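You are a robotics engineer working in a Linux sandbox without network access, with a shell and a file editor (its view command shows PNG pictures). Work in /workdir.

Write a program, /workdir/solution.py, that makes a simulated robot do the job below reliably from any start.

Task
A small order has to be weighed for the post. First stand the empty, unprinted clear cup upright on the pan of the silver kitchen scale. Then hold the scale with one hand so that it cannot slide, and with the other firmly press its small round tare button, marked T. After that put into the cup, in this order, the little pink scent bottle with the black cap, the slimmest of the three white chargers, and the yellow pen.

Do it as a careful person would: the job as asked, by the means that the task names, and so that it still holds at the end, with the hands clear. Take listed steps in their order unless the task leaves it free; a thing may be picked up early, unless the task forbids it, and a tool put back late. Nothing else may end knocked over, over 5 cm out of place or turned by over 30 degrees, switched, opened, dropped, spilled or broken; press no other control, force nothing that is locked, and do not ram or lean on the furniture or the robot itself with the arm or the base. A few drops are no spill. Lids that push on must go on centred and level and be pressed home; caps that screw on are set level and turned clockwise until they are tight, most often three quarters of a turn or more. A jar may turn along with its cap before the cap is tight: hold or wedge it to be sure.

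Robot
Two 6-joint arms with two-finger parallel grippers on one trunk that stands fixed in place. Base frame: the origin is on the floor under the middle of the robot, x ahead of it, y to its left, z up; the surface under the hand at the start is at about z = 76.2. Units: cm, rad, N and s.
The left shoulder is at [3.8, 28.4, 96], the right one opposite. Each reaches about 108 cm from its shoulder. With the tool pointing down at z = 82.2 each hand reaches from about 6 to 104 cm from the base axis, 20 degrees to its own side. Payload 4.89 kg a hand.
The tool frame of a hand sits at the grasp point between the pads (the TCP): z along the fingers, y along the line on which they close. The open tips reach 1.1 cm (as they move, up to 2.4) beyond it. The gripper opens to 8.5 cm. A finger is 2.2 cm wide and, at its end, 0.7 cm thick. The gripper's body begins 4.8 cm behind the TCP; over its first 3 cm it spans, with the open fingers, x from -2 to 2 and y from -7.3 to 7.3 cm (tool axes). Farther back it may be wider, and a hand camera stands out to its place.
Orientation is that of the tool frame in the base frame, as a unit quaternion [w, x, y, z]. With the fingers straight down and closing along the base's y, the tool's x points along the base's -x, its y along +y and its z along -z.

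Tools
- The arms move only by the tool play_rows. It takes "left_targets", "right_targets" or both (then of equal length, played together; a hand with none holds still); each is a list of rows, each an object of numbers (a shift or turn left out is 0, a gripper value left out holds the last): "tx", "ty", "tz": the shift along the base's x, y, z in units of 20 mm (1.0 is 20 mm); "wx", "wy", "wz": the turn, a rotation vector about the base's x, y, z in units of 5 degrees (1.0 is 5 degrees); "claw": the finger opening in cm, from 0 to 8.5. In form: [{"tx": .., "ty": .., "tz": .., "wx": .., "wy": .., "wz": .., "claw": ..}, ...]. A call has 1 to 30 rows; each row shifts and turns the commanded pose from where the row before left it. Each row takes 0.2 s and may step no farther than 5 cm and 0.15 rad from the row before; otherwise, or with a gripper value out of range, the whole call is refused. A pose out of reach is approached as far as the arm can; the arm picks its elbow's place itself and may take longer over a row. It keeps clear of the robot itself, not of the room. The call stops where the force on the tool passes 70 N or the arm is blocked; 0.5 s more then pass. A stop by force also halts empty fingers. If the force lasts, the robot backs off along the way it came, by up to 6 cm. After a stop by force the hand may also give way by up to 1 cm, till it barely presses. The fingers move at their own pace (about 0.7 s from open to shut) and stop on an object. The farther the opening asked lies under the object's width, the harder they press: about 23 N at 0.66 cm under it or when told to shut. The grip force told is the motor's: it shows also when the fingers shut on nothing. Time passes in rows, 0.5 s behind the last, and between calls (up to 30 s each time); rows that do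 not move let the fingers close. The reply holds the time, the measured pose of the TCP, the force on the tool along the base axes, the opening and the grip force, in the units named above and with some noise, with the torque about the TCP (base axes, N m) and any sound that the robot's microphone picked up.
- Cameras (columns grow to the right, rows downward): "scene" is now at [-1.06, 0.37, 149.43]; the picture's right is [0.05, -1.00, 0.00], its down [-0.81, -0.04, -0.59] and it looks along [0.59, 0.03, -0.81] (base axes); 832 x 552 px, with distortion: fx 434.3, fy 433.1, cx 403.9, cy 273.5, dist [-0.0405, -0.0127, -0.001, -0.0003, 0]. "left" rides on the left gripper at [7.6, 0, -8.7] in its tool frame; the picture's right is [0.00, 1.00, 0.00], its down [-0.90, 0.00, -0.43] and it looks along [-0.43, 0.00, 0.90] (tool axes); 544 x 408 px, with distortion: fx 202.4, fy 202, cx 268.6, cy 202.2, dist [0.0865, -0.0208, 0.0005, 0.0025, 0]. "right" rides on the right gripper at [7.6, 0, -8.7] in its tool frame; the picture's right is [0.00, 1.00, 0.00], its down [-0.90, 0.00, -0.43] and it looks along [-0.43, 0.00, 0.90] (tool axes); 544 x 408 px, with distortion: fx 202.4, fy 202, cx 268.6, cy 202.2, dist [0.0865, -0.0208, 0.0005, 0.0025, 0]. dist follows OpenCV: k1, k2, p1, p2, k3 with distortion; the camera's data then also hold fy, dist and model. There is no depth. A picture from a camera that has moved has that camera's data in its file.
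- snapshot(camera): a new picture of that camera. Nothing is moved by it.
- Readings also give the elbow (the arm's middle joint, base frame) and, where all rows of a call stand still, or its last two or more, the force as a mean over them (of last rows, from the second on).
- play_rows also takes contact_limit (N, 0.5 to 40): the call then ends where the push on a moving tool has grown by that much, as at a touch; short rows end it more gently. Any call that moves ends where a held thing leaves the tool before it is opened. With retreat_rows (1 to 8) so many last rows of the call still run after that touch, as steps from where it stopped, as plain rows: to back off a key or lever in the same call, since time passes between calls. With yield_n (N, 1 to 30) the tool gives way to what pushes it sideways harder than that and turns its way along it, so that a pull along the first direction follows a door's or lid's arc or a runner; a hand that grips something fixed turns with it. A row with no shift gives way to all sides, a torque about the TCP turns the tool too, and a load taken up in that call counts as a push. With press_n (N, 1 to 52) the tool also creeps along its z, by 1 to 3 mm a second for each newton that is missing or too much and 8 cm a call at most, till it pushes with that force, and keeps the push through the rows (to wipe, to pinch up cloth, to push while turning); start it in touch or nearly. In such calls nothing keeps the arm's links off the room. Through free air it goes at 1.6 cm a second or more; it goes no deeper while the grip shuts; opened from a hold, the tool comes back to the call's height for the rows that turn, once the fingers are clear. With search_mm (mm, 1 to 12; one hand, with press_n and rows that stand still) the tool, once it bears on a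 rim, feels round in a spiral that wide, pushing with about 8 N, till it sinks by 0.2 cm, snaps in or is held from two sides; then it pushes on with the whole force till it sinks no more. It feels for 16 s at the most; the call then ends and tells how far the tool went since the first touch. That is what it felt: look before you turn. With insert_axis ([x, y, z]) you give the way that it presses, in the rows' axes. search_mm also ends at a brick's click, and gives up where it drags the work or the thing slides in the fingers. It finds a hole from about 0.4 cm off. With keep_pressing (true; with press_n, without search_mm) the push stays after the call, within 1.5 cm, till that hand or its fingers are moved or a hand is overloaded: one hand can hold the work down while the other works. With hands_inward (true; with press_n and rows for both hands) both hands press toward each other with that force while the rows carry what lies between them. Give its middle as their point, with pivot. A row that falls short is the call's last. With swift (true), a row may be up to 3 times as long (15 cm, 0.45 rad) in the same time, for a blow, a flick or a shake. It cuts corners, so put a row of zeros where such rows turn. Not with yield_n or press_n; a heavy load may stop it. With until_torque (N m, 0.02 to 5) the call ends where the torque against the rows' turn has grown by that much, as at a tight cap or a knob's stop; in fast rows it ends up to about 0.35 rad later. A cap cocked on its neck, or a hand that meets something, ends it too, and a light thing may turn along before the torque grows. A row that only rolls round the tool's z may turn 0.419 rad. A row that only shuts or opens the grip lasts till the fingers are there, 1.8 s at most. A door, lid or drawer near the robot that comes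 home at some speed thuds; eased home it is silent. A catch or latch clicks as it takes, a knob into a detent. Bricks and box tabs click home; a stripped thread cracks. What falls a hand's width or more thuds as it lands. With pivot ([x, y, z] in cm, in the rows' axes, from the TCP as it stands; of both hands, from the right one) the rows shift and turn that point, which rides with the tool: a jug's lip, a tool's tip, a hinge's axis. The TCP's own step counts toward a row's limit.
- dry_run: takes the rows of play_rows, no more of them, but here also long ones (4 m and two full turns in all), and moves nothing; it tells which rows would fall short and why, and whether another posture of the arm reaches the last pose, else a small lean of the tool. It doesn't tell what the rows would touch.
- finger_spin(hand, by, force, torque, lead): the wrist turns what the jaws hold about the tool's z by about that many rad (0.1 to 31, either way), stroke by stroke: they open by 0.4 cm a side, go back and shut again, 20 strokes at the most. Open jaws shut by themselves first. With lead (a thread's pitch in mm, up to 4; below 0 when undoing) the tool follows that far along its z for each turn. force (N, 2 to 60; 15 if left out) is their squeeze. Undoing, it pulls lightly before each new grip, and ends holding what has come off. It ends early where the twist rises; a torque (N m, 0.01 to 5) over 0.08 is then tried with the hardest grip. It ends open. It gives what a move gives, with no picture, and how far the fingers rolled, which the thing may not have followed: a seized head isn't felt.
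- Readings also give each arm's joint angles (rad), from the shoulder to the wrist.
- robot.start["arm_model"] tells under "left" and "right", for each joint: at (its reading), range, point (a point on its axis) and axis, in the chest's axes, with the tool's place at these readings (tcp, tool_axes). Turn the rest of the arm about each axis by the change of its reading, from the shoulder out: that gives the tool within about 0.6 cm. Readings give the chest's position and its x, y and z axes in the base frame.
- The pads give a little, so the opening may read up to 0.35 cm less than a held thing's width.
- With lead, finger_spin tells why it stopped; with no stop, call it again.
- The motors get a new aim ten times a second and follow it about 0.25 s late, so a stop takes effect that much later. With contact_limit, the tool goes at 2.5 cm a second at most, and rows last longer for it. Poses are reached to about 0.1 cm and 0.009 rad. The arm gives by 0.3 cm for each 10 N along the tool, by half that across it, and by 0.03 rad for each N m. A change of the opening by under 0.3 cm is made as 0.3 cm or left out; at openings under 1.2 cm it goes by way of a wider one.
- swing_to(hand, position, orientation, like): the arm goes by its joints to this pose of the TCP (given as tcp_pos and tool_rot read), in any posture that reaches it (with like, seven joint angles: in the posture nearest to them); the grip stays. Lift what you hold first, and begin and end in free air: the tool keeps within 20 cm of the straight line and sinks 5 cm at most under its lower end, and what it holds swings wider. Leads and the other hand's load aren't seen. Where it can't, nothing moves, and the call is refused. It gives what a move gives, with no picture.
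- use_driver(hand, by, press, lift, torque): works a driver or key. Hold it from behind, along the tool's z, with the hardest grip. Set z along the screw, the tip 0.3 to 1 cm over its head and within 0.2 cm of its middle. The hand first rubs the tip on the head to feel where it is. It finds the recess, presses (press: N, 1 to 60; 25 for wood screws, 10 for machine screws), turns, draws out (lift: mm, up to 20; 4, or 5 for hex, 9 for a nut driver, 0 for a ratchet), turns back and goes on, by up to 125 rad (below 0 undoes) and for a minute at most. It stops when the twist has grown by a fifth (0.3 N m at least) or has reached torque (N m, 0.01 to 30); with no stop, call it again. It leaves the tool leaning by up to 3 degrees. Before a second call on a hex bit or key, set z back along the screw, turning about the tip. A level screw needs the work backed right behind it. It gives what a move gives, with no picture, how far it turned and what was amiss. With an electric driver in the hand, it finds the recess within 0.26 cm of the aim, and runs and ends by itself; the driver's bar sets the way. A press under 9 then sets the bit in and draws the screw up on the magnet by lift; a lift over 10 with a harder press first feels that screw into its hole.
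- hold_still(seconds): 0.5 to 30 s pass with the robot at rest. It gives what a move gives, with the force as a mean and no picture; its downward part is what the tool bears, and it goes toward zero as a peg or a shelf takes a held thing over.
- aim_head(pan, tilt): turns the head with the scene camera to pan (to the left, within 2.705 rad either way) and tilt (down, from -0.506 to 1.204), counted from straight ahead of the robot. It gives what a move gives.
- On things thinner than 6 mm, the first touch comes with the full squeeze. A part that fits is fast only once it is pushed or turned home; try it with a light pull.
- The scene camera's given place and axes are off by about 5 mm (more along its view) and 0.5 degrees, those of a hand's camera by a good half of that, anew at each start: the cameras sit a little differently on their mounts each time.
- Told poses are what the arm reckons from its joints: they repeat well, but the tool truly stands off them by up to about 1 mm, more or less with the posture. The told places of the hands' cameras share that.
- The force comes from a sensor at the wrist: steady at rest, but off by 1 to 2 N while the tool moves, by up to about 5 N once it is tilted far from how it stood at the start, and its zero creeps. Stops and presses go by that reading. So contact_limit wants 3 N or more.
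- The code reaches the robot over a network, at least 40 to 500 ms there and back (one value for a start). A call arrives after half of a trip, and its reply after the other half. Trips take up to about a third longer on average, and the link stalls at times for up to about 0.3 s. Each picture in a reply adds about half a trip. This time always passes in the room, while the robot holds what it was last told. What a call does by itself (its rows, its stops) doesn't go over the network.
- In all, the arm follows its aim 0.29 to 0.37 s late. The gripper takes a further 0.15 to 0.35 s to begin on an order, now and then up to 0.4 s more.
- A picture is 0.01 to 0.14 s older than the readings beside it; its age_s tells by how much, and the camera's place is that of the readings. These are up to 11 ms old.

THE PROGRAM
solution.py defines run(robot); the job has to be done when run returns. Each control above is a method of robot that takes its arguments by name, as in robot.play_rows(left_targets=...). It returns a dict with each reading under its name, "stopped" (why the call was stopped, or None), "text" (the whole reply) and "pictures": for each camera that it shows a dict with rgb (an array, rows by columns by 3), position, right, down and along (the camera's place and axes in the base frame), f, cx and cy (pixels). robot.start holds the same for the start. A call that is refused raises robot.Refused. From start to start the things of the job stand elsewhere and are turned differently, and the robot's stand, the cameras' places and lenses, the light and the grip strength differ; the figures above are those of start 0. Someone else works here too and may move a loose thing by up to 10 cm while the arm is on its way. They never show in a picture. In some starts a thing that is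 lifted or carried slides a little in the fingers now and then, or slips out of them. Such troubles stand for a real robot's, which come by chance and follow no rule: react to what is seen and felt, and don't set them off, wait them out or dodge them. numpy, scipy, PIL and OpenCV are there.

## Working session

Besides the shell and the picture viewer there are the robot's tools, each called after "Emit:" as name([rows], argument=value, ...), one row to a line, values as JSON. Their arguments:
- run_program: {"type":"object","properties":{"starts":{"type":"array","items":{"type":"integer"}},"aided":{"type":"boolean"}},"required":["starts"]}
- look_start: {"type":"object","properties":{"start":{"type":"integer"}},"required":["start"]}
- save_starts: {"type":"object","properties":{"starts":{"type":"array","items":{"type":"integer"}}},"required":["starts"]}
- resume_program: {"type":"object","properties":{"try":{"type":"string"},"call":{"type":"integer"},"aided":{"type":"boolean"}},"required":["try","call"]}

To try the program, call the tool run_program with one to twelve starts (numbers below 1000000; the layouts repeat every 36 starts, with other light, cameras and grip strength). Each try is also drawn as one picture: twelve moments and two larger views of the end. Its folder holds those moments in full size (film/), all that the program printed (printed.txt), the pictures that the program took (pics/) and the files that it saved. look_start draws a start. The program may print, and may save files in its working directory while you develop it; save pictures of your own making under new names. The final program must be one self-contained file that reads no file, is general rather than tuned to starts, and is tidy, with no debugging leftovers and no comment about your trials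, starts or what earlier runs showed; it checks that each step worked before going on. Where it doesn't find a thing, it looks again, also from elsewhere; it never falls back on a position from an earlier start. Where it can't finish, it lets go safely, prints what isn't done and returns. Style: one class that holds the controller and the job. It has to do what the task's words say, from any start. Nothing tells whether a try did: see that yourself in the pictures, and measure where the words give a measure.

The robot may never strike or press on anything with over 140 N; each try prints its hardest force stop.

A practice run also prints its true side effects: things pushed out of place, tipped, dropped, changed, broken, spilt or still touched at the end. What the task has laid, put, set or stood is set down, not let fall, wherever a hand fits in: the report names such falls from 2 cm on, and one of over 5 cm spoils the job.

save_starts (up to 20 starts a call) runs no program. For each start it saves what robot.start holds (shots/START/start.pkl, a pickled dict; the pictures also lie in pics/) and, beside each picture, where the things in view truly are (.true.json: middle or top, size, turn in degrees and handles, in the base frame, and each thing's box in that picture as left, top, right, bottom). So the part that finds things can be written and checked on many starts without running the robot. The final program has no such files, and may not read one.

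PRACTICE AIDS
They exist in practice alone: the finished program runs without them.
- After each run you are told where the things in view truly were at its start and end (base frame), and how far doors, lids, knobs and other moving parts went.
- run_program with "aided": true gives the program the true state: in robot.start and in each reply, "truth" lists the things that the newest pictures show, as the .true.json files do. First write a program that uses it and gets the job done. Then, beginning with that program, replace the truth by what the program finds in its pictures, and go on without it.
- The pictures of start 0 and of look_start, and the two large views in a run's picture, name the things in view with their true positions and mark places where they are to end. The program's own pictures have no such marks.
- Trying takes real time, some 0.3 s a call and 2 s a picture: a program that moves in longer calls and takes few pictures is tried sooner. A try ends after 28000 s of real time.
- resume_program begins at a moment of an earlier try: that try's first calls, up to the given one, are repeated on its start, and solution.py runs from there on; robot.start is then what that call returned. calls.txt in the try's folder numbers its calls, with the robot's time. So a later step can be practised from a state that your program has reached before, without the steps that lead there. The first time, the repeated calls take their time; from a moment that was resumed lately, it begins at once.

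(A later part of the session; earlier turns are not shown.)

Emit:
run_program(starts=[1045,1046,1049,1050,1051,1052,1053,1054,1055,1056,1057,1097], aided=true)

```text
start 1045: the program ran to its end; ended at 392 s after 192 calls; force stops 0; side effects: none; picture: runs/015_start1045/film.png
truly, at the start (base frame, cm): plain clear cup middle [35.1, -34.1, 82.9], turned 21.0 degrees; kitchen scale pan top [31.9, 2.5, 78.0], turned 152.0 degrees; kitchen scale middle [32.7, 4.1, 77.1], turned 152.0 degrees; kitchen scale tare button middle [31.8, 14.3, 78.1], slid to -0.0 (shut 0.0, open 0.2); pink scent bottle middle [83.4, 37.2, 79.2], turned -90.0 degrees; slim white charger middle [59.7, 29.1, 79.6], turned 180.0 degrees; yellow pen middle [92.5, 29.9, 84.4], turned -91.0 degrees; spray button middle [80.7, 32.0, 98.0], slid to -0.0 (shut 0.0, open 0.6); gum packet middle [52.7, -17.9, 76.9], turned -93.0 degrees; gum packet middle [55.6, -17.9, 76.9], turned -92.0 degrees; gum packet middle [52.7, -12.0, 76.9], turned -81.0 degrees; gum packet middle [55.6, -12.0, 76.9], turned -83.0 degrees; white gum tray middle [57.0, -12.0, 77.7], turned -90.0 degrees; gum packet middle [58.5, -17.9, 76.9], turned -97.0 degrees; gum packet middle [58.5, -12.0, 76.9], turned -92.0 degrees; gum packet middle [61.4, -17.9, 76.9], turned -94.0 degrees
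truly, at the end (base frame, cm): plain clear cup middle [31.9, 2.5, 84.7], turned 25.0 degrees; kitchen scale middle [32.7, 4.1, 77.1], turned 152.0 degrees; kitchen scale tare button middle [31.8, 14.3, 78.1], slid to -0.0 (shut 0.0, open 0.2); pink scent bottle middle [33.7, 1.5, 81.4], turned -46.0 degrees; slim white charger middle [31.5, 2.8, 79.4], turned 56.0 degrees; yellow pen middle [34.4, 3.2, 85.7], turned -162.0 degrees; big mostly teal gum bag middle [65.0, 44.2, 82.5], turned -90.0 degrees; gum packet middle [66.1, 62.5, 82.3], turned -62.0 degrees; calculator middle [57.0, -58.0, 77.2], turned -98.0 degrees; flat empty bag middle [56.1, -44.0, 76.4]; gum packet middle [69.2, 61.0, 82.5], turned -72.0 degrees; gum packet middle [63.3, 59.0, 78.3], turned 150.0 degrees; gum packet middle [62.8, 64.2, 79.5], turned -74.0 degrees; gum packet middle [68.0, 61.9, 81.2], turned 140.0 degrees; gum packet middle [65.7, 64.2, 80.3], turned 118.0 degrees; gum packet middle [61.1, 65.5, 78.3], turned -159.0 degrees
truly, parts that move: kitchen scale tare button slides from 0 (shut) to 2 (open) mm: -0 at the start, -0 to -0 on the way, -0 at the end; spray button slides from 0 (shut) to 6 (open) mm: -0 at the start, -0 to -0 on the way, -0 at the end
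The order is weighed.

start 1046: the program ran to its end; ended at 375 s after 194 calls; force stops 0; side effects: none; picture: runs/015_start1046/film.png
truly, at the start (base frame, cm): plain clear cup middle [34.2, -28.5, 82.9], turned -136.0 degrees; kitchen scale pan top [28.9, -7.0, 78.0], turned 81.0 degrees; kitchen scale middle [30.7, -7.3, 77.1], turned 81.0 degrees; kitchen scale tare button middle [40.0, -3.2, 78.1], slid to -0.0 (shut 0.0, open 0.2); pink scent bottle middle [83.4, 32.2, 79.2], turned -90.0 degrees; slim white charger middle [59.7, 24.1, 79.6], turned 180.0 degrees; yellow pen middle [92.5, 24.9, 84.4], turned -91.0 degrees; spray button middle [80.7, 27.0, 98.0], slid to -0.0 (shut 0.0, open 0.6); small white charger middle [59.3, 15.4, 80.5], turned 80.0 degrees; long coiled cable middle [58.5, 15.0, 80.0], turned -90.0 degrees; narrow coiled cable middle [53.7, 17.5, 78.4], turned 90.0 degrees; big white charger middle [66.5, 20.8, 81.2], turned -149.0 degrees; flat white case middle [54.4, 17.8, 77.3], turned -90.0 degrees; black mouse middle [57.2, 30.1, 78.0], turned -87.0 degrees; magenta basket middle [62.7, 16.4, 79.9], turned -90.0 degrees; charger cable plug middle [70.1, 23.0, 81.2], turned -149.0 degrees
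truly, at the end (base frame, cm): plain clear cup middle [28.9, -6.8, 84.7], turned -136.0 degrees; kitchen scale pan top [28.9, -7.0, 78.0], turned 81.0 degrees; kitchen scale middle [30.7, -7.3, 77.1], turned 81.0 degrees; kitchen scale tare button middle [40.0, -3.2, 78.1], slid to -0.0 (shut 0.0, open 0.2); pink scent bottle middle [29.9, -8.5, 81.4], turned -58.0 degrees; slim white charger middle [28.3, -6.5, 79.4], turned -142.0 degrees; yellow pen middle [31.6, -7.6, 86.5], turned -155.0 degrees; gum packet middle [66.2, 57.5, 82.3], turned -62.0 degrees; gum packet middle [62.9, 59.2, 79.5], turned -74.0 degrees; flat empty bag middle [56.1, -49.0, 76.4]; gum packet middle [69.2, 56.0, 82.5], turned -72.0 degrees; gum packet middle [65.7, 59.2, 80.3], turned 118.0 degrees; gum packet middle [63.3, 54.0, 78.3], turned 150.0 degrees; gum packet middle [68.1, 56.9, 81.2], turned 140.0 degrees; gum packet middle [61.1, 60.5, 78.3], turned -159.0 degrees; big mostly teal gum bag middle [65.0, 39.1, 82.5], turned -90.0 degrees
truly, parts that move: kitchen scale tare button slides from 0 (shut) to 2 (open) mm: -0 at the start, -0 to -0 on the way, -0 at the end; spray button slides from 0 (shut) to 6 (open) mm: -0 at the start, -0 to -0 on the way, -0 at the end
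The order is weighed.

start 1049: the program ran to its end; ended at 368 s after 168 calls; force stops 0; side effects: none; picture: runs/015_start1049/film.png
truly, at the start (base frame, cm): plain clear cup middle [29.4, -29.8, 82.9], turned -171.0 degrees; kitchen scale pan top [32.0, 7.0, 78.0], turned -173.0 degrees; kitchen scale middle [31.8, 8.8, 77.1], turned -173.0 degrees; kitchen scale tare button middle [25.3, 16.6, 78.1], slid to -0.0 (shut 0.0, open 0.2); pink scent bottle middle [83.4, 37.2, 79.2], turned -90.0 degrees; slim white charger middle [59.7, 29.1, 79.6], turned 180.0 degrees; yellow pen middle [92.5, 29.9, 84.4], turned -91.0 degrees; spray button middle [80.7, 32.0, 98.0], slid to -0.0 (shut 0.0, open 0.6); big mostly teal gum bag middle [65.0, 44.2, 82.5], turned -90.0 degrees; gum packet middle [55.6, -12.0, 76.9], turned -83.0 degrees; gum packet middle [52.7, -12.0, 76.9], turned -81.0 degrees; white gum tray middle [57.0, -12.0, 77.7], turned -90.0 degrees; gum packet middle [58.5, -12.0, 76.9], turned -92.0 degrees; big white charger middle [66.5, 25.9, 81.2], turned -149.0 degrees; gum packet middle [55.6, -17.9, 76.9], turned -92.0 degrees; charger cable plug middle [70.1, 28.0, 81.2], turned -149.0 degrees
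truly, at the end (base frame, cm): plain clear cup middle [32.2, 7.1, 84.7], turned -169.0 degrees; kitchen scale pan top [32.0, 7.0, 78.0], turned -173.0 degrees; kitchen scale middle [31.8, 8.8, 77.1], turned -173.0 degrees; kitchen scale tare button middle [25.3, 16.6, 78.1], slid to -0.0 (shut 0.0, open 0.2); pink scent bottle middle [83.4, 37.2, 79.2], turned -90.0 degrees; slim white charger middle [59.8, 29.1, 79.6], turned -180.0 degrees; yellow pen middle [92.5, 29.9, 84.4], turned -91.0 degrees; big mostly teal gum bag middle [65.0, 44.2, 82.5], turned -90.0 degrees; gum packet middle [66.1, 62.5, 82.3], turned -62.0 degrees; calculator middle [57.0, -58.0, 77.2], turned -98.0 degrees; gum packet middle [69.2, 61.0, 82.5], turned -72.0 degrees; flat empty bag middle [56.1, -44.0, 76.4]; gum packet middle [63.3, 59.0, 78.3], turned 150.0 degrees; gum packet middle [62.8, 64.2, 79.5], turned -74.0 degrees; gum packet middle [68.0, 61.9, 81.2], turned 140.0 degrees; gum packet middle [65.7, 64.2, 80.3], turned 118.0 degrees
truly, parts that move: kitchen scale tare button slides from 0 (shut) to 2 (open) mm: -0 at the start, -0 to -0 on the way, -0 at the end; spray button slides from 0 (shut) to 6 (open) mm: -0 at the start, -0 to -0 on the way, -0 at the end
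Could not yet tare the scale: the right hand did not get where it was sent.
Could not yet tare the scale: the right hand did not get where it was sent.
Could not yet tare the scale: the right hand did not get where it was sent.
Could not yet tare the scale: the right hand did not get where it was sent.
Could not yet tare the scale: the right hand did not get where it was sent.
Could not yet tare the scale: the right hand did not get where it was sent.
Not done: tare the scale; put the pink scent bottle into the cup; put the slim white charger into the cup; put the yellow pen into the cup.

start 1050: the program ran to its end; ended at 437 s after 205 calls; force stops 0; side effects: none; picture: runs/015_start1050/film.png
truly, at the start (base frame, cm): plain clear cup middle [38.4, -42.5, 82.9], turned 84.0 degrees; kitchen scale pan top [33.3, -4.5, 78.0], turned 174.0 degrees; kitchen scale middle [33.5, -2.7, 77.1], turned 174.0 degrees; kitchen scale tare button middle [29.0, 6.5, 78.1], slid to -0.0 (shut 0.0, open 0.2); pink scent bottle middle [83.4, 37.2, 79.2], turned -90.0 degrees; slim white charger middle [59.7, 29.1, 79.6], turned 180.0 degrees; yellow pen middle [92.5, 29.9, 84.4], turned -91.0 degrees; spray button middle [80.7, 32.0, 98.0], slid to -0.0 (shut 0.0, open 0.6); small white charger middle [59.3, 20.4, 80.5], turned 80.0 degrees; long coiled cable middle [58.5, 20.0, 80.0], turned -90.0 degrees; narrow coiled cable middle [53.7, 22.5, 78.4], turned 90.0 degrees; big white charger middle [66.5, 25.8, 81.2], turned -149.0 degrees; flat white case middle [54.4, 22.8, 77.3], turned -90.0 degrees; lime plastic token middle [48.2, 22.4, 76.4], turned -90.0 degrees; magenta basket middle [62.7, 21.4, 79.9], turned -90.0 degrees; black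 mouse middle [57.2, 35.1, 78.0], turned -87.0 degrees
truly, at the end (base frame, cm): plain clear cup middle [33.2, -4.2, 84.7], turned 82.0 degrees; kitchen scale middle [33.5, -2.7, 77.1], turned 174.0 degrees; kitchen scale tare button middle [29.0, 6.5, 78.1], slid to -0.0 (shut 0.0, open 0.2); pink scent bottle middle [34.3, -6.0, 81.4], turned -69.0 degrees; slim white charger middle [33.1, -3.6, 79.4], turned 28.0 degrees; yellow pen middle [36.0, -5.7, 85.9], turned -163.0 degrees; big mostly teal gum bag middle [65.1, 44.1, 82.5], turned -90.0 degrees; gum packet middle [66.2, 62.5, 82.3], turned -62.0 degrees; calculator middle [57.0, -58.0, 77.2], turned -98.0 degrees; flat empty bag middle [56.1, -44.0, 76.4]; gum packet middle [69.2, 61.0, 82.5], turned -72.0 degrees; gum packet middle [63.3, 59.0, 78.3], turned 150.0 degrees; gum packet middle [62.9, 64.2, 79.5], turned -74.0 degrees; gum packet middle [68.1, 61.9, 81.2], turned 140.0 degrees; gum packet middle [65.7, 64.2, 80.3], turned 118.0 degrees; gum packet middle [61.1, 65.5, 78.3], turned -159.0 degrees
truly, parts that move: kitchen scale tare button slides from 0 (shut) to 2 (open) mm: -0 at the start, -0 to -0 on the way, -0 at the end; spray button slides from 0 (shut) to 6 (open) mm: -0 at the start, -0 to -0 on the way, -0 at the end
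The order is weighed.

start 1051: the program ran to its end; ended at 425 s after 210 calls; force stops 0; side effects: none; picture: runs/015_start1051/film.png
truly, at the start (base frame, cm): 
truly, at the end (base frame, cm): plain clear cup middle [38.0, 1.0, 84.7], turned -11.0 degrees; kitchen scale pan top [38.1, 0.7, 78.0], turned -136.0 degrees; kitchen scale middle [36.9, 2.0, 77.1], turned -136.0 degrees; kitchen scale tare button middle [27.0, 4.4, 78.1], slid to -0.0 (shut 0.0, open 0.2); pink scent bottle middle [39.7, -0.1, 81.4], turned -30.0 degrees; slim white charger middle [37.6, 1.4, 79.4], turned 50.0 degrees; yellow pen middle [40.5, 1.5, 85.7], turned -130.0 degrees; big mostly teal gum bag middle [70.0, 44.2, 82.5], turned -90.0 degrees; calculator middle [62.0, -58.0, 77.2], turned -98.0 degrees; flat empty bag middle [61.1, -44.0, 76.4]; gum packet middle [71.1, 62.5, 82.3], turned -62.0 degrees; gum packet middle [68.3, 59.0, 78.3], turned 150.0 degrees; gum packet middle [67.8, 64.2, 79.5], turned -74.0 degrees; gum packet middle [74.2, 61.0, 82.5], turned -72.0 degrees; gum packet middle [66.1, 65.5, 78.3], turned -159.0 degrees; gum packet middle [70.7, 64.2, 80.3], turned 118.0 degrees
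truly, parts that move: kitchen scale tare button slides from 0 (shut) to 2 (open) mm: -0 at the start, -0 to -0 on the way, -0 at the end; spray button slides from 0 (shut) to 6 (open) mm: -0 at the start, -0 to -0 on the way, -0 at the end
Could not yet stand the cup on the scale: the cup has moved.
The order is weighed.

start 1052: the program ran to its end; ended at 740 s after 347 calls; force stops 0; side effects: none; picture: runs/015_start1052/film.png
truly, at the start (base frame, cm): 
truly, at the end (base frame, cm): plain clear cup middle [30.1, 8.1, 84.7], turned 92.0 degrees; kitchen scale pan top [30.6, 7.6, 78.0], turned 57.0 degrees; kitchen scale middle [32.1, 6.6, 77.1], turned 57.0 degrees; kitchen scale tare button middle [42.3, 6.6, 78.1], slid to -0.0 (shut 0.0, open 0.2); pink scent bottle middle [32.0, 7.1, 81.4], turned -59.0 degrees; slim white charger middle [29.8, 8.5, 79.4], turned 61.0 degrees; yellow pen middle [32.6, 8.8, 85.7], turned -144.0 degrees; big mostly teal gum bag middle [65.0, 44.2, 82.5], turned -90.0 degrees; gum packet middle [66.1, 62.5, 82.3], turned -62.0 degrees; calculator middle [57.0, -58.0, 77.2], turned -98.0 degrees; flat empty bag middle [56.1, -44.0, 76.4]; gum packet middle [69.2, 61.0, 82.5], turned -72.0 degrees; gum packet middle [63.3, 59.0, 78.3], turned 150.0 degrees; gum packet middle [62.8, 64.2, 79.5], turned -74.0 degrees; gum packet middle [68.0, 61.9, 81.2], turned 140.0 degrees; gum packet middle [65.7, 64.2, 80.3], turned 118.0 degrees
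truly, parts that move: kitchen scale tare button slides from 0 (shut) to 2 (open) mm: -0 at the start, -0 to -0 on the way, -0 at the end; spray button slides from 0 (shut) to 6 (open) mm: -0 at the start, -0 to -0 on the way, -0 at the end
Could not yet put the pink scent bottle into the cup: the pink scent bottle slipped out of the fingers.
The order is weighed.

start 1053: the program ran to its end; ended at 492 s after 210 calls; force stops 0; side effects: none; picture: runs/015_start1053/film.png
truly, at the start (base frame, cm): plain clear cup middle [38.7, -35.1, 82.9], turned -32.0 degrees; kitchen scale pan top [38.1, -8.5, 78.0], turned 10.0 degrees; kitchen scale middle [38.4, -10.3, 77.1], turned 10.0 degrees; kitchen scale tare button middle [45.3, -17.9, 78.1], slid to -0.0 (shut 0.0, open 0.2); pink scent bottle middle [83.4, 37.2, 79.2], turned -90.0 degrees; slim white charger middle [59.7, 29.1, 79.6], turned 180.0 degrees; yellow pen middle [92.5, 29.9, 84.4], turned -91.0 degrees; small white charger middle [59.3, 20.4, 80.5], turned 80.0 degrees; long coiled cable middle [58.5, 20.0, 80.0], turned -90.0 degrees; narrow coiled cable middle [53.7, 22.5, 78.4], turned 90.0 degrees; vitamin box middle [70.0, 17.2, 81.4], turned -93.0 degrees; silver tin middle [60.4, 17.8, 77.9], turned -90.0 degrees; spray button middle [80.7, 32.0, 98.0], slid to -0.0 (shut 0.0, open 0.6); magenta basket middle [62.7, 21.4, 79.9], turned -90.0 degrees; big white charger middle [66.5, 25.8, 81.2], turned -149.0 degrees; flat white case middle [54.4, 22.8, 77.3], turned -90.0 degrees
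truly, at the end (base frame, cm): plain clear cup middle [38.0, -8.4, 84.7], turned -43.0 degrees; kitchen scale pan top [38.1, -8.5, 78.0], turned 10.0 degrees; kitchen scale middle [38.4, -10.3, 77.1], turned 10.0 degrees; kitchen scale tare button middle [45.3, -17.9, 78.1], slid to -0.0 (shut 0.0, open 0.2); pink scent bottle middle [39.7, -9.6, 81.4], turned -30.0 degrees; slim white charger middle [37.7, -8.0, 79.4], turned 51.0 degrees; yellow pen middle [37.8, -9.0, 85.2], turned -160.0 degrees; big mostly teal gum bag middle [65.1, 44.1, 82.5], turned -90.0 degrees; gum packet middle [66.2, 62.5, 82.3], turned -62.0 degrees; calculator middle [57.0, -58.0, 77.2], turned -98.0 degrees; flat empty bag middle [56.1, -44.0, 76.4]; gum packet middle [69.2, 61.0, 82.5], turned -72.0 degrees; gum packet middle [63.3, 59.0, 78.3], turned 150.0 degrees; gum packet middle [62.9, 64.2, 79.5], turned -74.0 degrees; gum packet middle [68.1, 61.9, 81.2], turned 140.0 degrees; gum packet middle [65.7, 64.2, 80.3], turned 118.0 degrees
truly, parts that move: kitchen scale tare button slides from 0 (shut) to 2 (open) mm: -0 at the start, -0 to -0 on the way, -0 at the end; spray button slides from 0 (shut) to 6 (open) mm: -0 at the start, -0 to -0 on the way, -0 at the end
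Could not yet stand the cup on the scale: the cup has moved.
The order is weighed.

start 1054: the program ran to its end; ended at 424 s after 210 calls; force stops 0; side effects: none; picture: runs/015_start1054/film.png
truly, at the start (base frame, cm): 
truly, at the end (base frame, cm): plain clear cup middle [29.9, 7.0, 84.7], turned -108.0 degrees; kitchen scale pan top [30.0, 6.9, 78.0], turned 80.0 degrees; kitchen scale middle [31.8, 6.6, 77.1], turned 80.0 degrees; kitchen scale tare button middle [41.2, 10.5, 78.1], slid to -0.0 (shut 0.0, open 0.2); pink scent bottle middle [31.8, 6.1, 81.4], turned -47.0 degrees; slim white charger middle [29.4, 7.0, 79.4], turned -108.0 degrees; yellow pen middle [32.4, 7.7, 86.7], turned -141.0 degrees; gum packet middle [66.1, 57.5, 82.3], turned -62.0 degrees; flat empty bag middle [56.1, -49.0, 76.4]; gum packet middle [62.8, 59.2, 79.5], turned -74.0 degrees; gum packet middle [69.2, 56.0, 82.5], turned -72.0 degrees; gum packet middle [65.7, 59.2, 80.3], turned 118.0 degrees; gum packet middle [63.3, 54.0, 78.3], turned 150.0 degrees; gum packet middle [68.0, 56.9, 81.2], turned 140.0 degrees; gum packet middle [61.1, 60.5, 78.3], turned -159.0 degrees; big mostly teal gum bag middle [65.0, 39.2, 82.5], turned -90.0 degrees
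truly, parts that move: kitchen scale tare button slides from 0 (shut) to 2 (open) mm: -0 at the start, -0 to -0 on the way, -0 at the end; spray button slides from 0 (shut) to 6 (open) mm: -0 at the start, -0 to -0 on the way, -0 at the end
Could not yet stand the cup on the scale: the cup has moved.
The order is weighed.

start 1055: the program ran to its end; ended at 381 s after 192 calls; force stops 0; side effects: none; picture: runs/015_start1055/film.png
truly, at the start (base frame, cm): plain clear cup middle [26.9, -31.1, 82.9], turned 28.0 degrees; kitchen scale pan top [32.1, 1.2, 78.0], turned 101.0 degrees; kitchen scale middle [33.9, 1.5, 77.1], turned 101.0 degrees; kitchen scale tare button middle [41.3, 8.5, 78.1], slid to -0.0 (shut 0.0, open 0.2); pink scent bottle middle [83.4, 37.2, 79.2], turned -90.0 degrees; slim white charger middle [59.7, 29.1, 79.6], turned 180.0 degrees; yellow pen middle [92.5, 29.9, 84.4], turned -91.0 degrees; spray button middle [80.7, 32.0, 98.0], slid to -0.0 (shut 0.0, open 0.6); gum packet middle [55.6, -12.0, 76.9], turned -83.0 degrees; gum packet middle [52.7, -12.0, 76.9], turned -81.0 degrees; white gum tray middle [57.0, -12.0, 77.7], turned -90.0 degrees; gum packet middle [58.5, -12.0, 76.9], turned -92.0 degrees; gum packet middle [55.6, -17.9, 76.9], turned -92.0 degrees; gum packet middle [52.7, -17.9, 76.9], turned -93.0 degrees; gum packet middle [58.5, -17.9, 76.9], turned -97.0 degrees; gum packet middle [61.4, -12.0, 76.9], turned -95.0 degrees
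truly, at the end (base frame, cm): plain clear cup middle [31.8, 1.5, 84.7], turned 28.0 degrees; kitchen scale pan top [32.1, 1.2, 78.0], turned 101.0 degrees; kitchen scale middle [33.9, 1.5, 77.1], turned 101.0 degrees; kitchen scale tare button middle [41.3, 8.5, 78.1], slid to -0.0 (shut 0.0, open 0.2); pink scent bottle middle [33.6, 0.4, 81.4], turned -30.0 degrees; slim white charger middle [31.4, 1.9, 79.4], turned 62.0 degrees; yellow pen middle [34.2, 2.2, 85.5], turned -141.0 degrees; big mostly teal gum bag middle [65.0, 44.2, 82.5], turned -90.0 degrees; gum packet middle [66.1, 62.5, 82.3], turned -62.0 degrees; calculator middle [57.0, -58.0, 77.2], turned -98.0 degrees; gum packet middle [69.2, 61.0, 82.5], turned -72.0 degrees; flat empty bag middle [56.1, -44.0, 76.4]; gum packet middle [63.3, 59.0, 78.3], turned 150.0 degrees; gum packet middle [62.8, 64.2, 79.5], turned -74.0 degrees; gum packet middle [68.0, 61.9, 81.2], turned 140.0 degrees; gum packet middle [65.7, 64.2, 80.3], turned 118.0 degrees
truly, parts that move: kitchen scale tare button slides from 0 (shut) to 2 (open) mm: -0 at the start, -0 to -0 on the way, -0 at the end; spray button slides from 0 (shut) to 6 (open) mm: -0 at the start, -0 to -0 on the way, -0 at the end
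The order is weighed.

start 1056: the program ran to its end; ended at 118 s after 83 calls; force stops 0; side effects: none; picture: runs/015_start1056/film.png
truly, at the start (base frame, cm): plain clear cup middle [38.3, -45.3, 82.9], turned -174.0 degrees; kitchen scale pan top [32.2, -5.0, 78.0], turned -104.0 degrees; kitchen scale middle [30.5, -4.6, 77.1], turned -104.0 degrees; kitchen scale tare button middle [20.8, -7.9, 78.1], slid to -0.0 (shut 0.0, open 0.2); pink scent bottle middle [83.4, 37.2, 79.2], turned -90.0 degrees; slim white charger middle [59.7, 29.1, 79.6], turned 180.0 degrees; yellow pen middle [92.5, 29.9, 84.4], turned -91.0 degrees; small white charger middle [59.3, 20.4, 80.5], turned 80.0 degrees; long coiled cable middle [58.5, 20.0, 80.0], turned -90.0 degrees; spray button middle [80.7, 32.0, 98.0], slid to -0.0 (shut 0.0, open 0.6); narrow coiled cable middle [53.7, 22.5, 78.4], turned 90.0 degrees; gum packet middle [52.6, -17.9, 76.9], turned -93.0 degrees; gum packet middle [55.5, -17.9, 76.9], turned -92.0 degrees; vitamin box middle [70.0, 17.2, 81.4], turned -93.0 degrees; big white charger middle [66.5, 25.8, 81.2], turned -149.0 degrees; silver tin middle [60.4, 17.8, 77.9], turned -90.0 degrees
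truly, at the end (base frame, cm): plain clear cup middle [32.1, -5.0, 84.7], turned -176.0 degrees; kitchen scale pan top [32.2, -5.0, 78.0], turned -104.0 degrees; kitchen scale middle [30.5, -4.6, 77.1], turned -104.0 degrees; kitchen scale tare button middle [20.8, -7.9, 78.1], slid to -0.0 (shut 0.0, open 0.2); pink scent bottle middle [83.4, 37.2, 79.2], turned -90.0 degrees; slim white charger middle [59.7, 29.1, 79.6], turned 180.0 degrees; yellow pen middle [92.5, 29.9, 84.4], turned -91.0 degrees; big mostly teal gum bag middle [65.1, 44.1, 82.5], turned -90.0 degrees; gum packet middle [66.2, 62.5, 82.3], turned -62.0 degrees; calculator middle [57.0, -58.0, 77.2], turned -98.0 degrees; flat empty bag middle [56.1, -44.0, 76.4]; gum packet middle [69.2, 61.0, 82.5], turned -72.0 degrees; gum packet middle [63.3, 59.0, 78.3], turned 150.0 degrees; gum packet middle [62.9, 64.2, 79.5], turned -74.0 degrees; gum packet middle [68.1, 61.9, 81.2], turned 140.0 degrees; gum packet middle [65.7, 64.2, 80.3], turned 118.0 degrees
truly, parts that move: kitchen scale tare button slides from 0 (shut) to 2 (open) mm: -0 at the start, -0 to -0 on the way, -0 at the end; spray button slides from 0 (shut) to 6 (open) mm: -0 at the start, -0 to -0 on the way, -0 at the end
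Could not yet stand the cup on the scale: the right hand did not get where it was sent.
Could not yet tare the scale: the right hand did not get where it was sent.
Could not yet tare the scale: the right hand did not get where it was sent.
Could not yet tare the scale: the right hand did not get where it was sent.
Could not yet tare the scale: the right hand did not get where it was sent.
Could not yet tare the scale: the right hand did not get where it was sent.
Could not yet tare the scale: the right hand did not get where it was sent.
Could not yet draw the hands back: the right hand did not get where it was sent.
Could not yet draw the hands back: the right hand did not get where it was sent.
Could not yet draw the hands back: the right hand did not get where it was sent.
Could not yet draw the hands back: the right hand did not get where it was sent.
Not done: tare the scale; put the pink scent bottle into the cup; put the slim white charger into the cup; put the yellow pen into the cup.

start 1057: the program ran to its end; ended at 380 s after 192 calls; force stops 0; side effects: none; picture: runs/015_start1057/film.png
truly, at the start (base frame, cm): plain clear cup middle [30.6, -32.8, 82.9], turned -104.0 degrees; kitchen scale pan top [29.6, -8.8, 78.0], turned 147.0 degrees; kitchen scale middle [30.6, -7.3, 77.1], turned 147.0 degrees; kitchen scale tare button middle [30.7, 2.9, 78.1], slid to -0.0 (shut 0.0, open 0.2); pink scent bottle middle [83.4, 32.2, 79.2], turned -90.0 degrees; slim white charger middle [59.7, 24.1, 79.6], turned 180.0 degrees; yellow pen middle [92.5, 24.9, 84.4], turned -91.0 degrees; spray button middle [80.7, 27.0, 98.0], slid to -0.0 (shut 0.0, open 0.6); small white charger middle [59.3, 15.4, 80.5], turned 80.0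 degrees; long coiled cable middle [58.5, 15.0, 80.0], turned -90.0 degrees; gum packet middle [52.6, -22.9, 76.9], turned -93.0 degrees; gum packet middle [55.5, -22.9, 76.9], turned -92.0 degrees; big white charger middle [66.5, 20.8, 81.2], turned -149.0 degrees; narrow coiled cable middle [53.7, 17.5, 78.4], turned 90.0 degrees; gum packet middle [58.4, -22.9, 76.9], turned -97.0 degrees; gum packet middle [61.3, -22.9, 76.9], turned -94.0 degrees
truly, at the end (base frame, cm): plain clear cup middle [29.2, -8.6, 84.7], turned -96.0 degrees; kitchen scale pan top [29.6, -8.8, 78.0], turned 147.0 degrees; kitchen scale middle [30.6, -7.3, 77.1], turned 147.0 degrees; kitchen scale tare button middle [30.7, 2.9, 78.1], slid to -0.0 (shut 0.0, open 0.2); pink scent bottle middle [30.2, -10.5, 81.4], turned -84.0 degrees; slim white charger middle [28.8, -8.3, 79.4], turned -147.0 degrees; yellow pen middle [31.6, -9.4, 86.6], turned -149.0 degrees; gum packet middle [66.2, 57.5, 82.3], turned -62.0 degrees; gum packet middle [62.9, 59.2, 79.5], turned -74.0 degrees; gum packet middle [69.2, 56.0, 82.5], turned -72.0 degrees; flat empty bag middle [56.1, -49.0, 76.4]; gum packet middle [68.3, 57.6, 82.0], turned 170.0 degrees; gum packet middle [65.7, 59.2, 80.3], turned 118.0 degrees; gum packet middle [63.3, 54.0, 78.3], turned 150.0 degrees; gum packet middle [68.1, 56.9, 81.2], turned 140.0 degrees; gum packet middle [61.1, 60.5, 78.3], turned -159.0 degrees
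truly, parts that move: kitchen scale tare button slides from 0 (shut) to 2 (open) mm: -0 at the start, -0 to -0 on the way, -0 at the end; spray button slides from 0 (shut) to 6 (open) mm: -0 at the start, -0 to -0 on the way, -0 at the end
The order is weighed.

start 1097: the program ran to its end; ended at 493 s after 210 calls; force stops 0; side effects: none; picture: runs/015_start1097/film.png
truly, at the start (base frame, cm): plain clear cup middle [96.5, -48.7, 82.9], turned 147.0 degrees; kitchen scale pan top [72.1, -19.4, 78.0], turned 141.0 degrees; kitchen scale middle [73.3, -18.0, 77.1], turned 141.0 degrees; kitchen scale tare button middle [74.4, -7.8, 78.1], slid to -0.0 (shut 0.0, open 0.2); pink scent bottle middle [82.2, 42.9, 79.2], turned -45.0 degrees; slim white charger middle [71.1, 20.4, 79.6], turned -135.0 degrees; yellow pen middle [93.8, 44.1, 84.4], turned -46.0 degrees; big mostly teal gum bag middle [64.3, 34.8, 82.5], turned -45.0 degrees; black mouse middle [65.1, 22.8, 78.0], turned -42.0 degrees; spray button middle [83.9, 37.3, 98.0], slid to -0.0 (shut 0.0, open 0.6); narrow coiled cable middle [71.6, 11.5, 78.4], turned 135.0 degrees; long coiled cable middle [76.7, 13.1, 80.0], turned -45.0 degrees; small white charger middle [77.0, 13.9, 80.5], turned 125.0 degrees; flat white case middle [71.8, 12.2, 77.3], turned -45.0 degrees; lime plastic token middle [67.8, 7.5, 76.4], turned -45.0 degrees; big white charger middle [78.3, 22.9, 81.2], turned -104.0 degrees
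truly, at the end (base frame, cm): plain clear cup middle [72.4, -19.5, 84.7], turned 144.0 degrees; kitchen scale pan top [72.1, -19.4, 78.0], turned 141.0 degrees; kitchen scale middle [73.3, -18.0, 77.1], turned 141.0 degrees; kitchen scale tare button middle [74.4, -7.8, 78.1], slid to -0.0 (shut 0.0, open 0.2); pink scent bottle middle [72.8, -20.0, 81.3], turned -26.0 degrees; slim white charger middle [74.3, -20.3, 83.9], turned -93.0 degrees; yellow pen middle [74.0, -18.1, 85.4], turned -34.0 degrees; part filled bag middle [52.8, 56.6, 82.4]; gum packet middle [52.1, 48.6, 82.3], turned -17.0 degrees; gum packet middle [55.3, 49.7, 82.5], turned -27.0 degrees; gum packet middle [53.5, 50.1, 82.0], turned -145.0 degrees; gum packet middle [48.8, 52.3, 80.7], turned -75.0 degrees; gum packet middle [51.7, 56.1, 80.9], turned 115.0 degrees; gum packet middle [50.6, 49.4, 80.3], turned 163.0 degrees; gum packet middle [45.3, 56.2, 80.5], turned -127.0 degrees; gum packet middle [58.5, 50.9, 81.9], turned -165.0 degrees
truly, parts that move: kitchen scale tare button slides from 0 (shut) to 2 (open) mm: -0 at the start, -0 to -0 on the way, -0 at the end; spray button slides from 0 (shut) to 6 (open) mm: -0 at the start, -0 to -0 on the way, -0 at the end
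Could not yet put the slim white charger into the cup: something is in the way at the slim white charger.
The order is weighed.
```

```bash
cd /workdir; wc -l job.py; ls runs | tail -20
```

```text
1191 job.py
014_start1001
014_start1002
014_start1004
014_start1013
014_start1019
014_start1024
014_start1025
014_start1061
015_start1045
015_start1046
015_start1049
015_start1050
015_start1051
015_start1052
015_start1053
015_start1054
015_start1055
015_start1056
015_start1057
015_start1097
```

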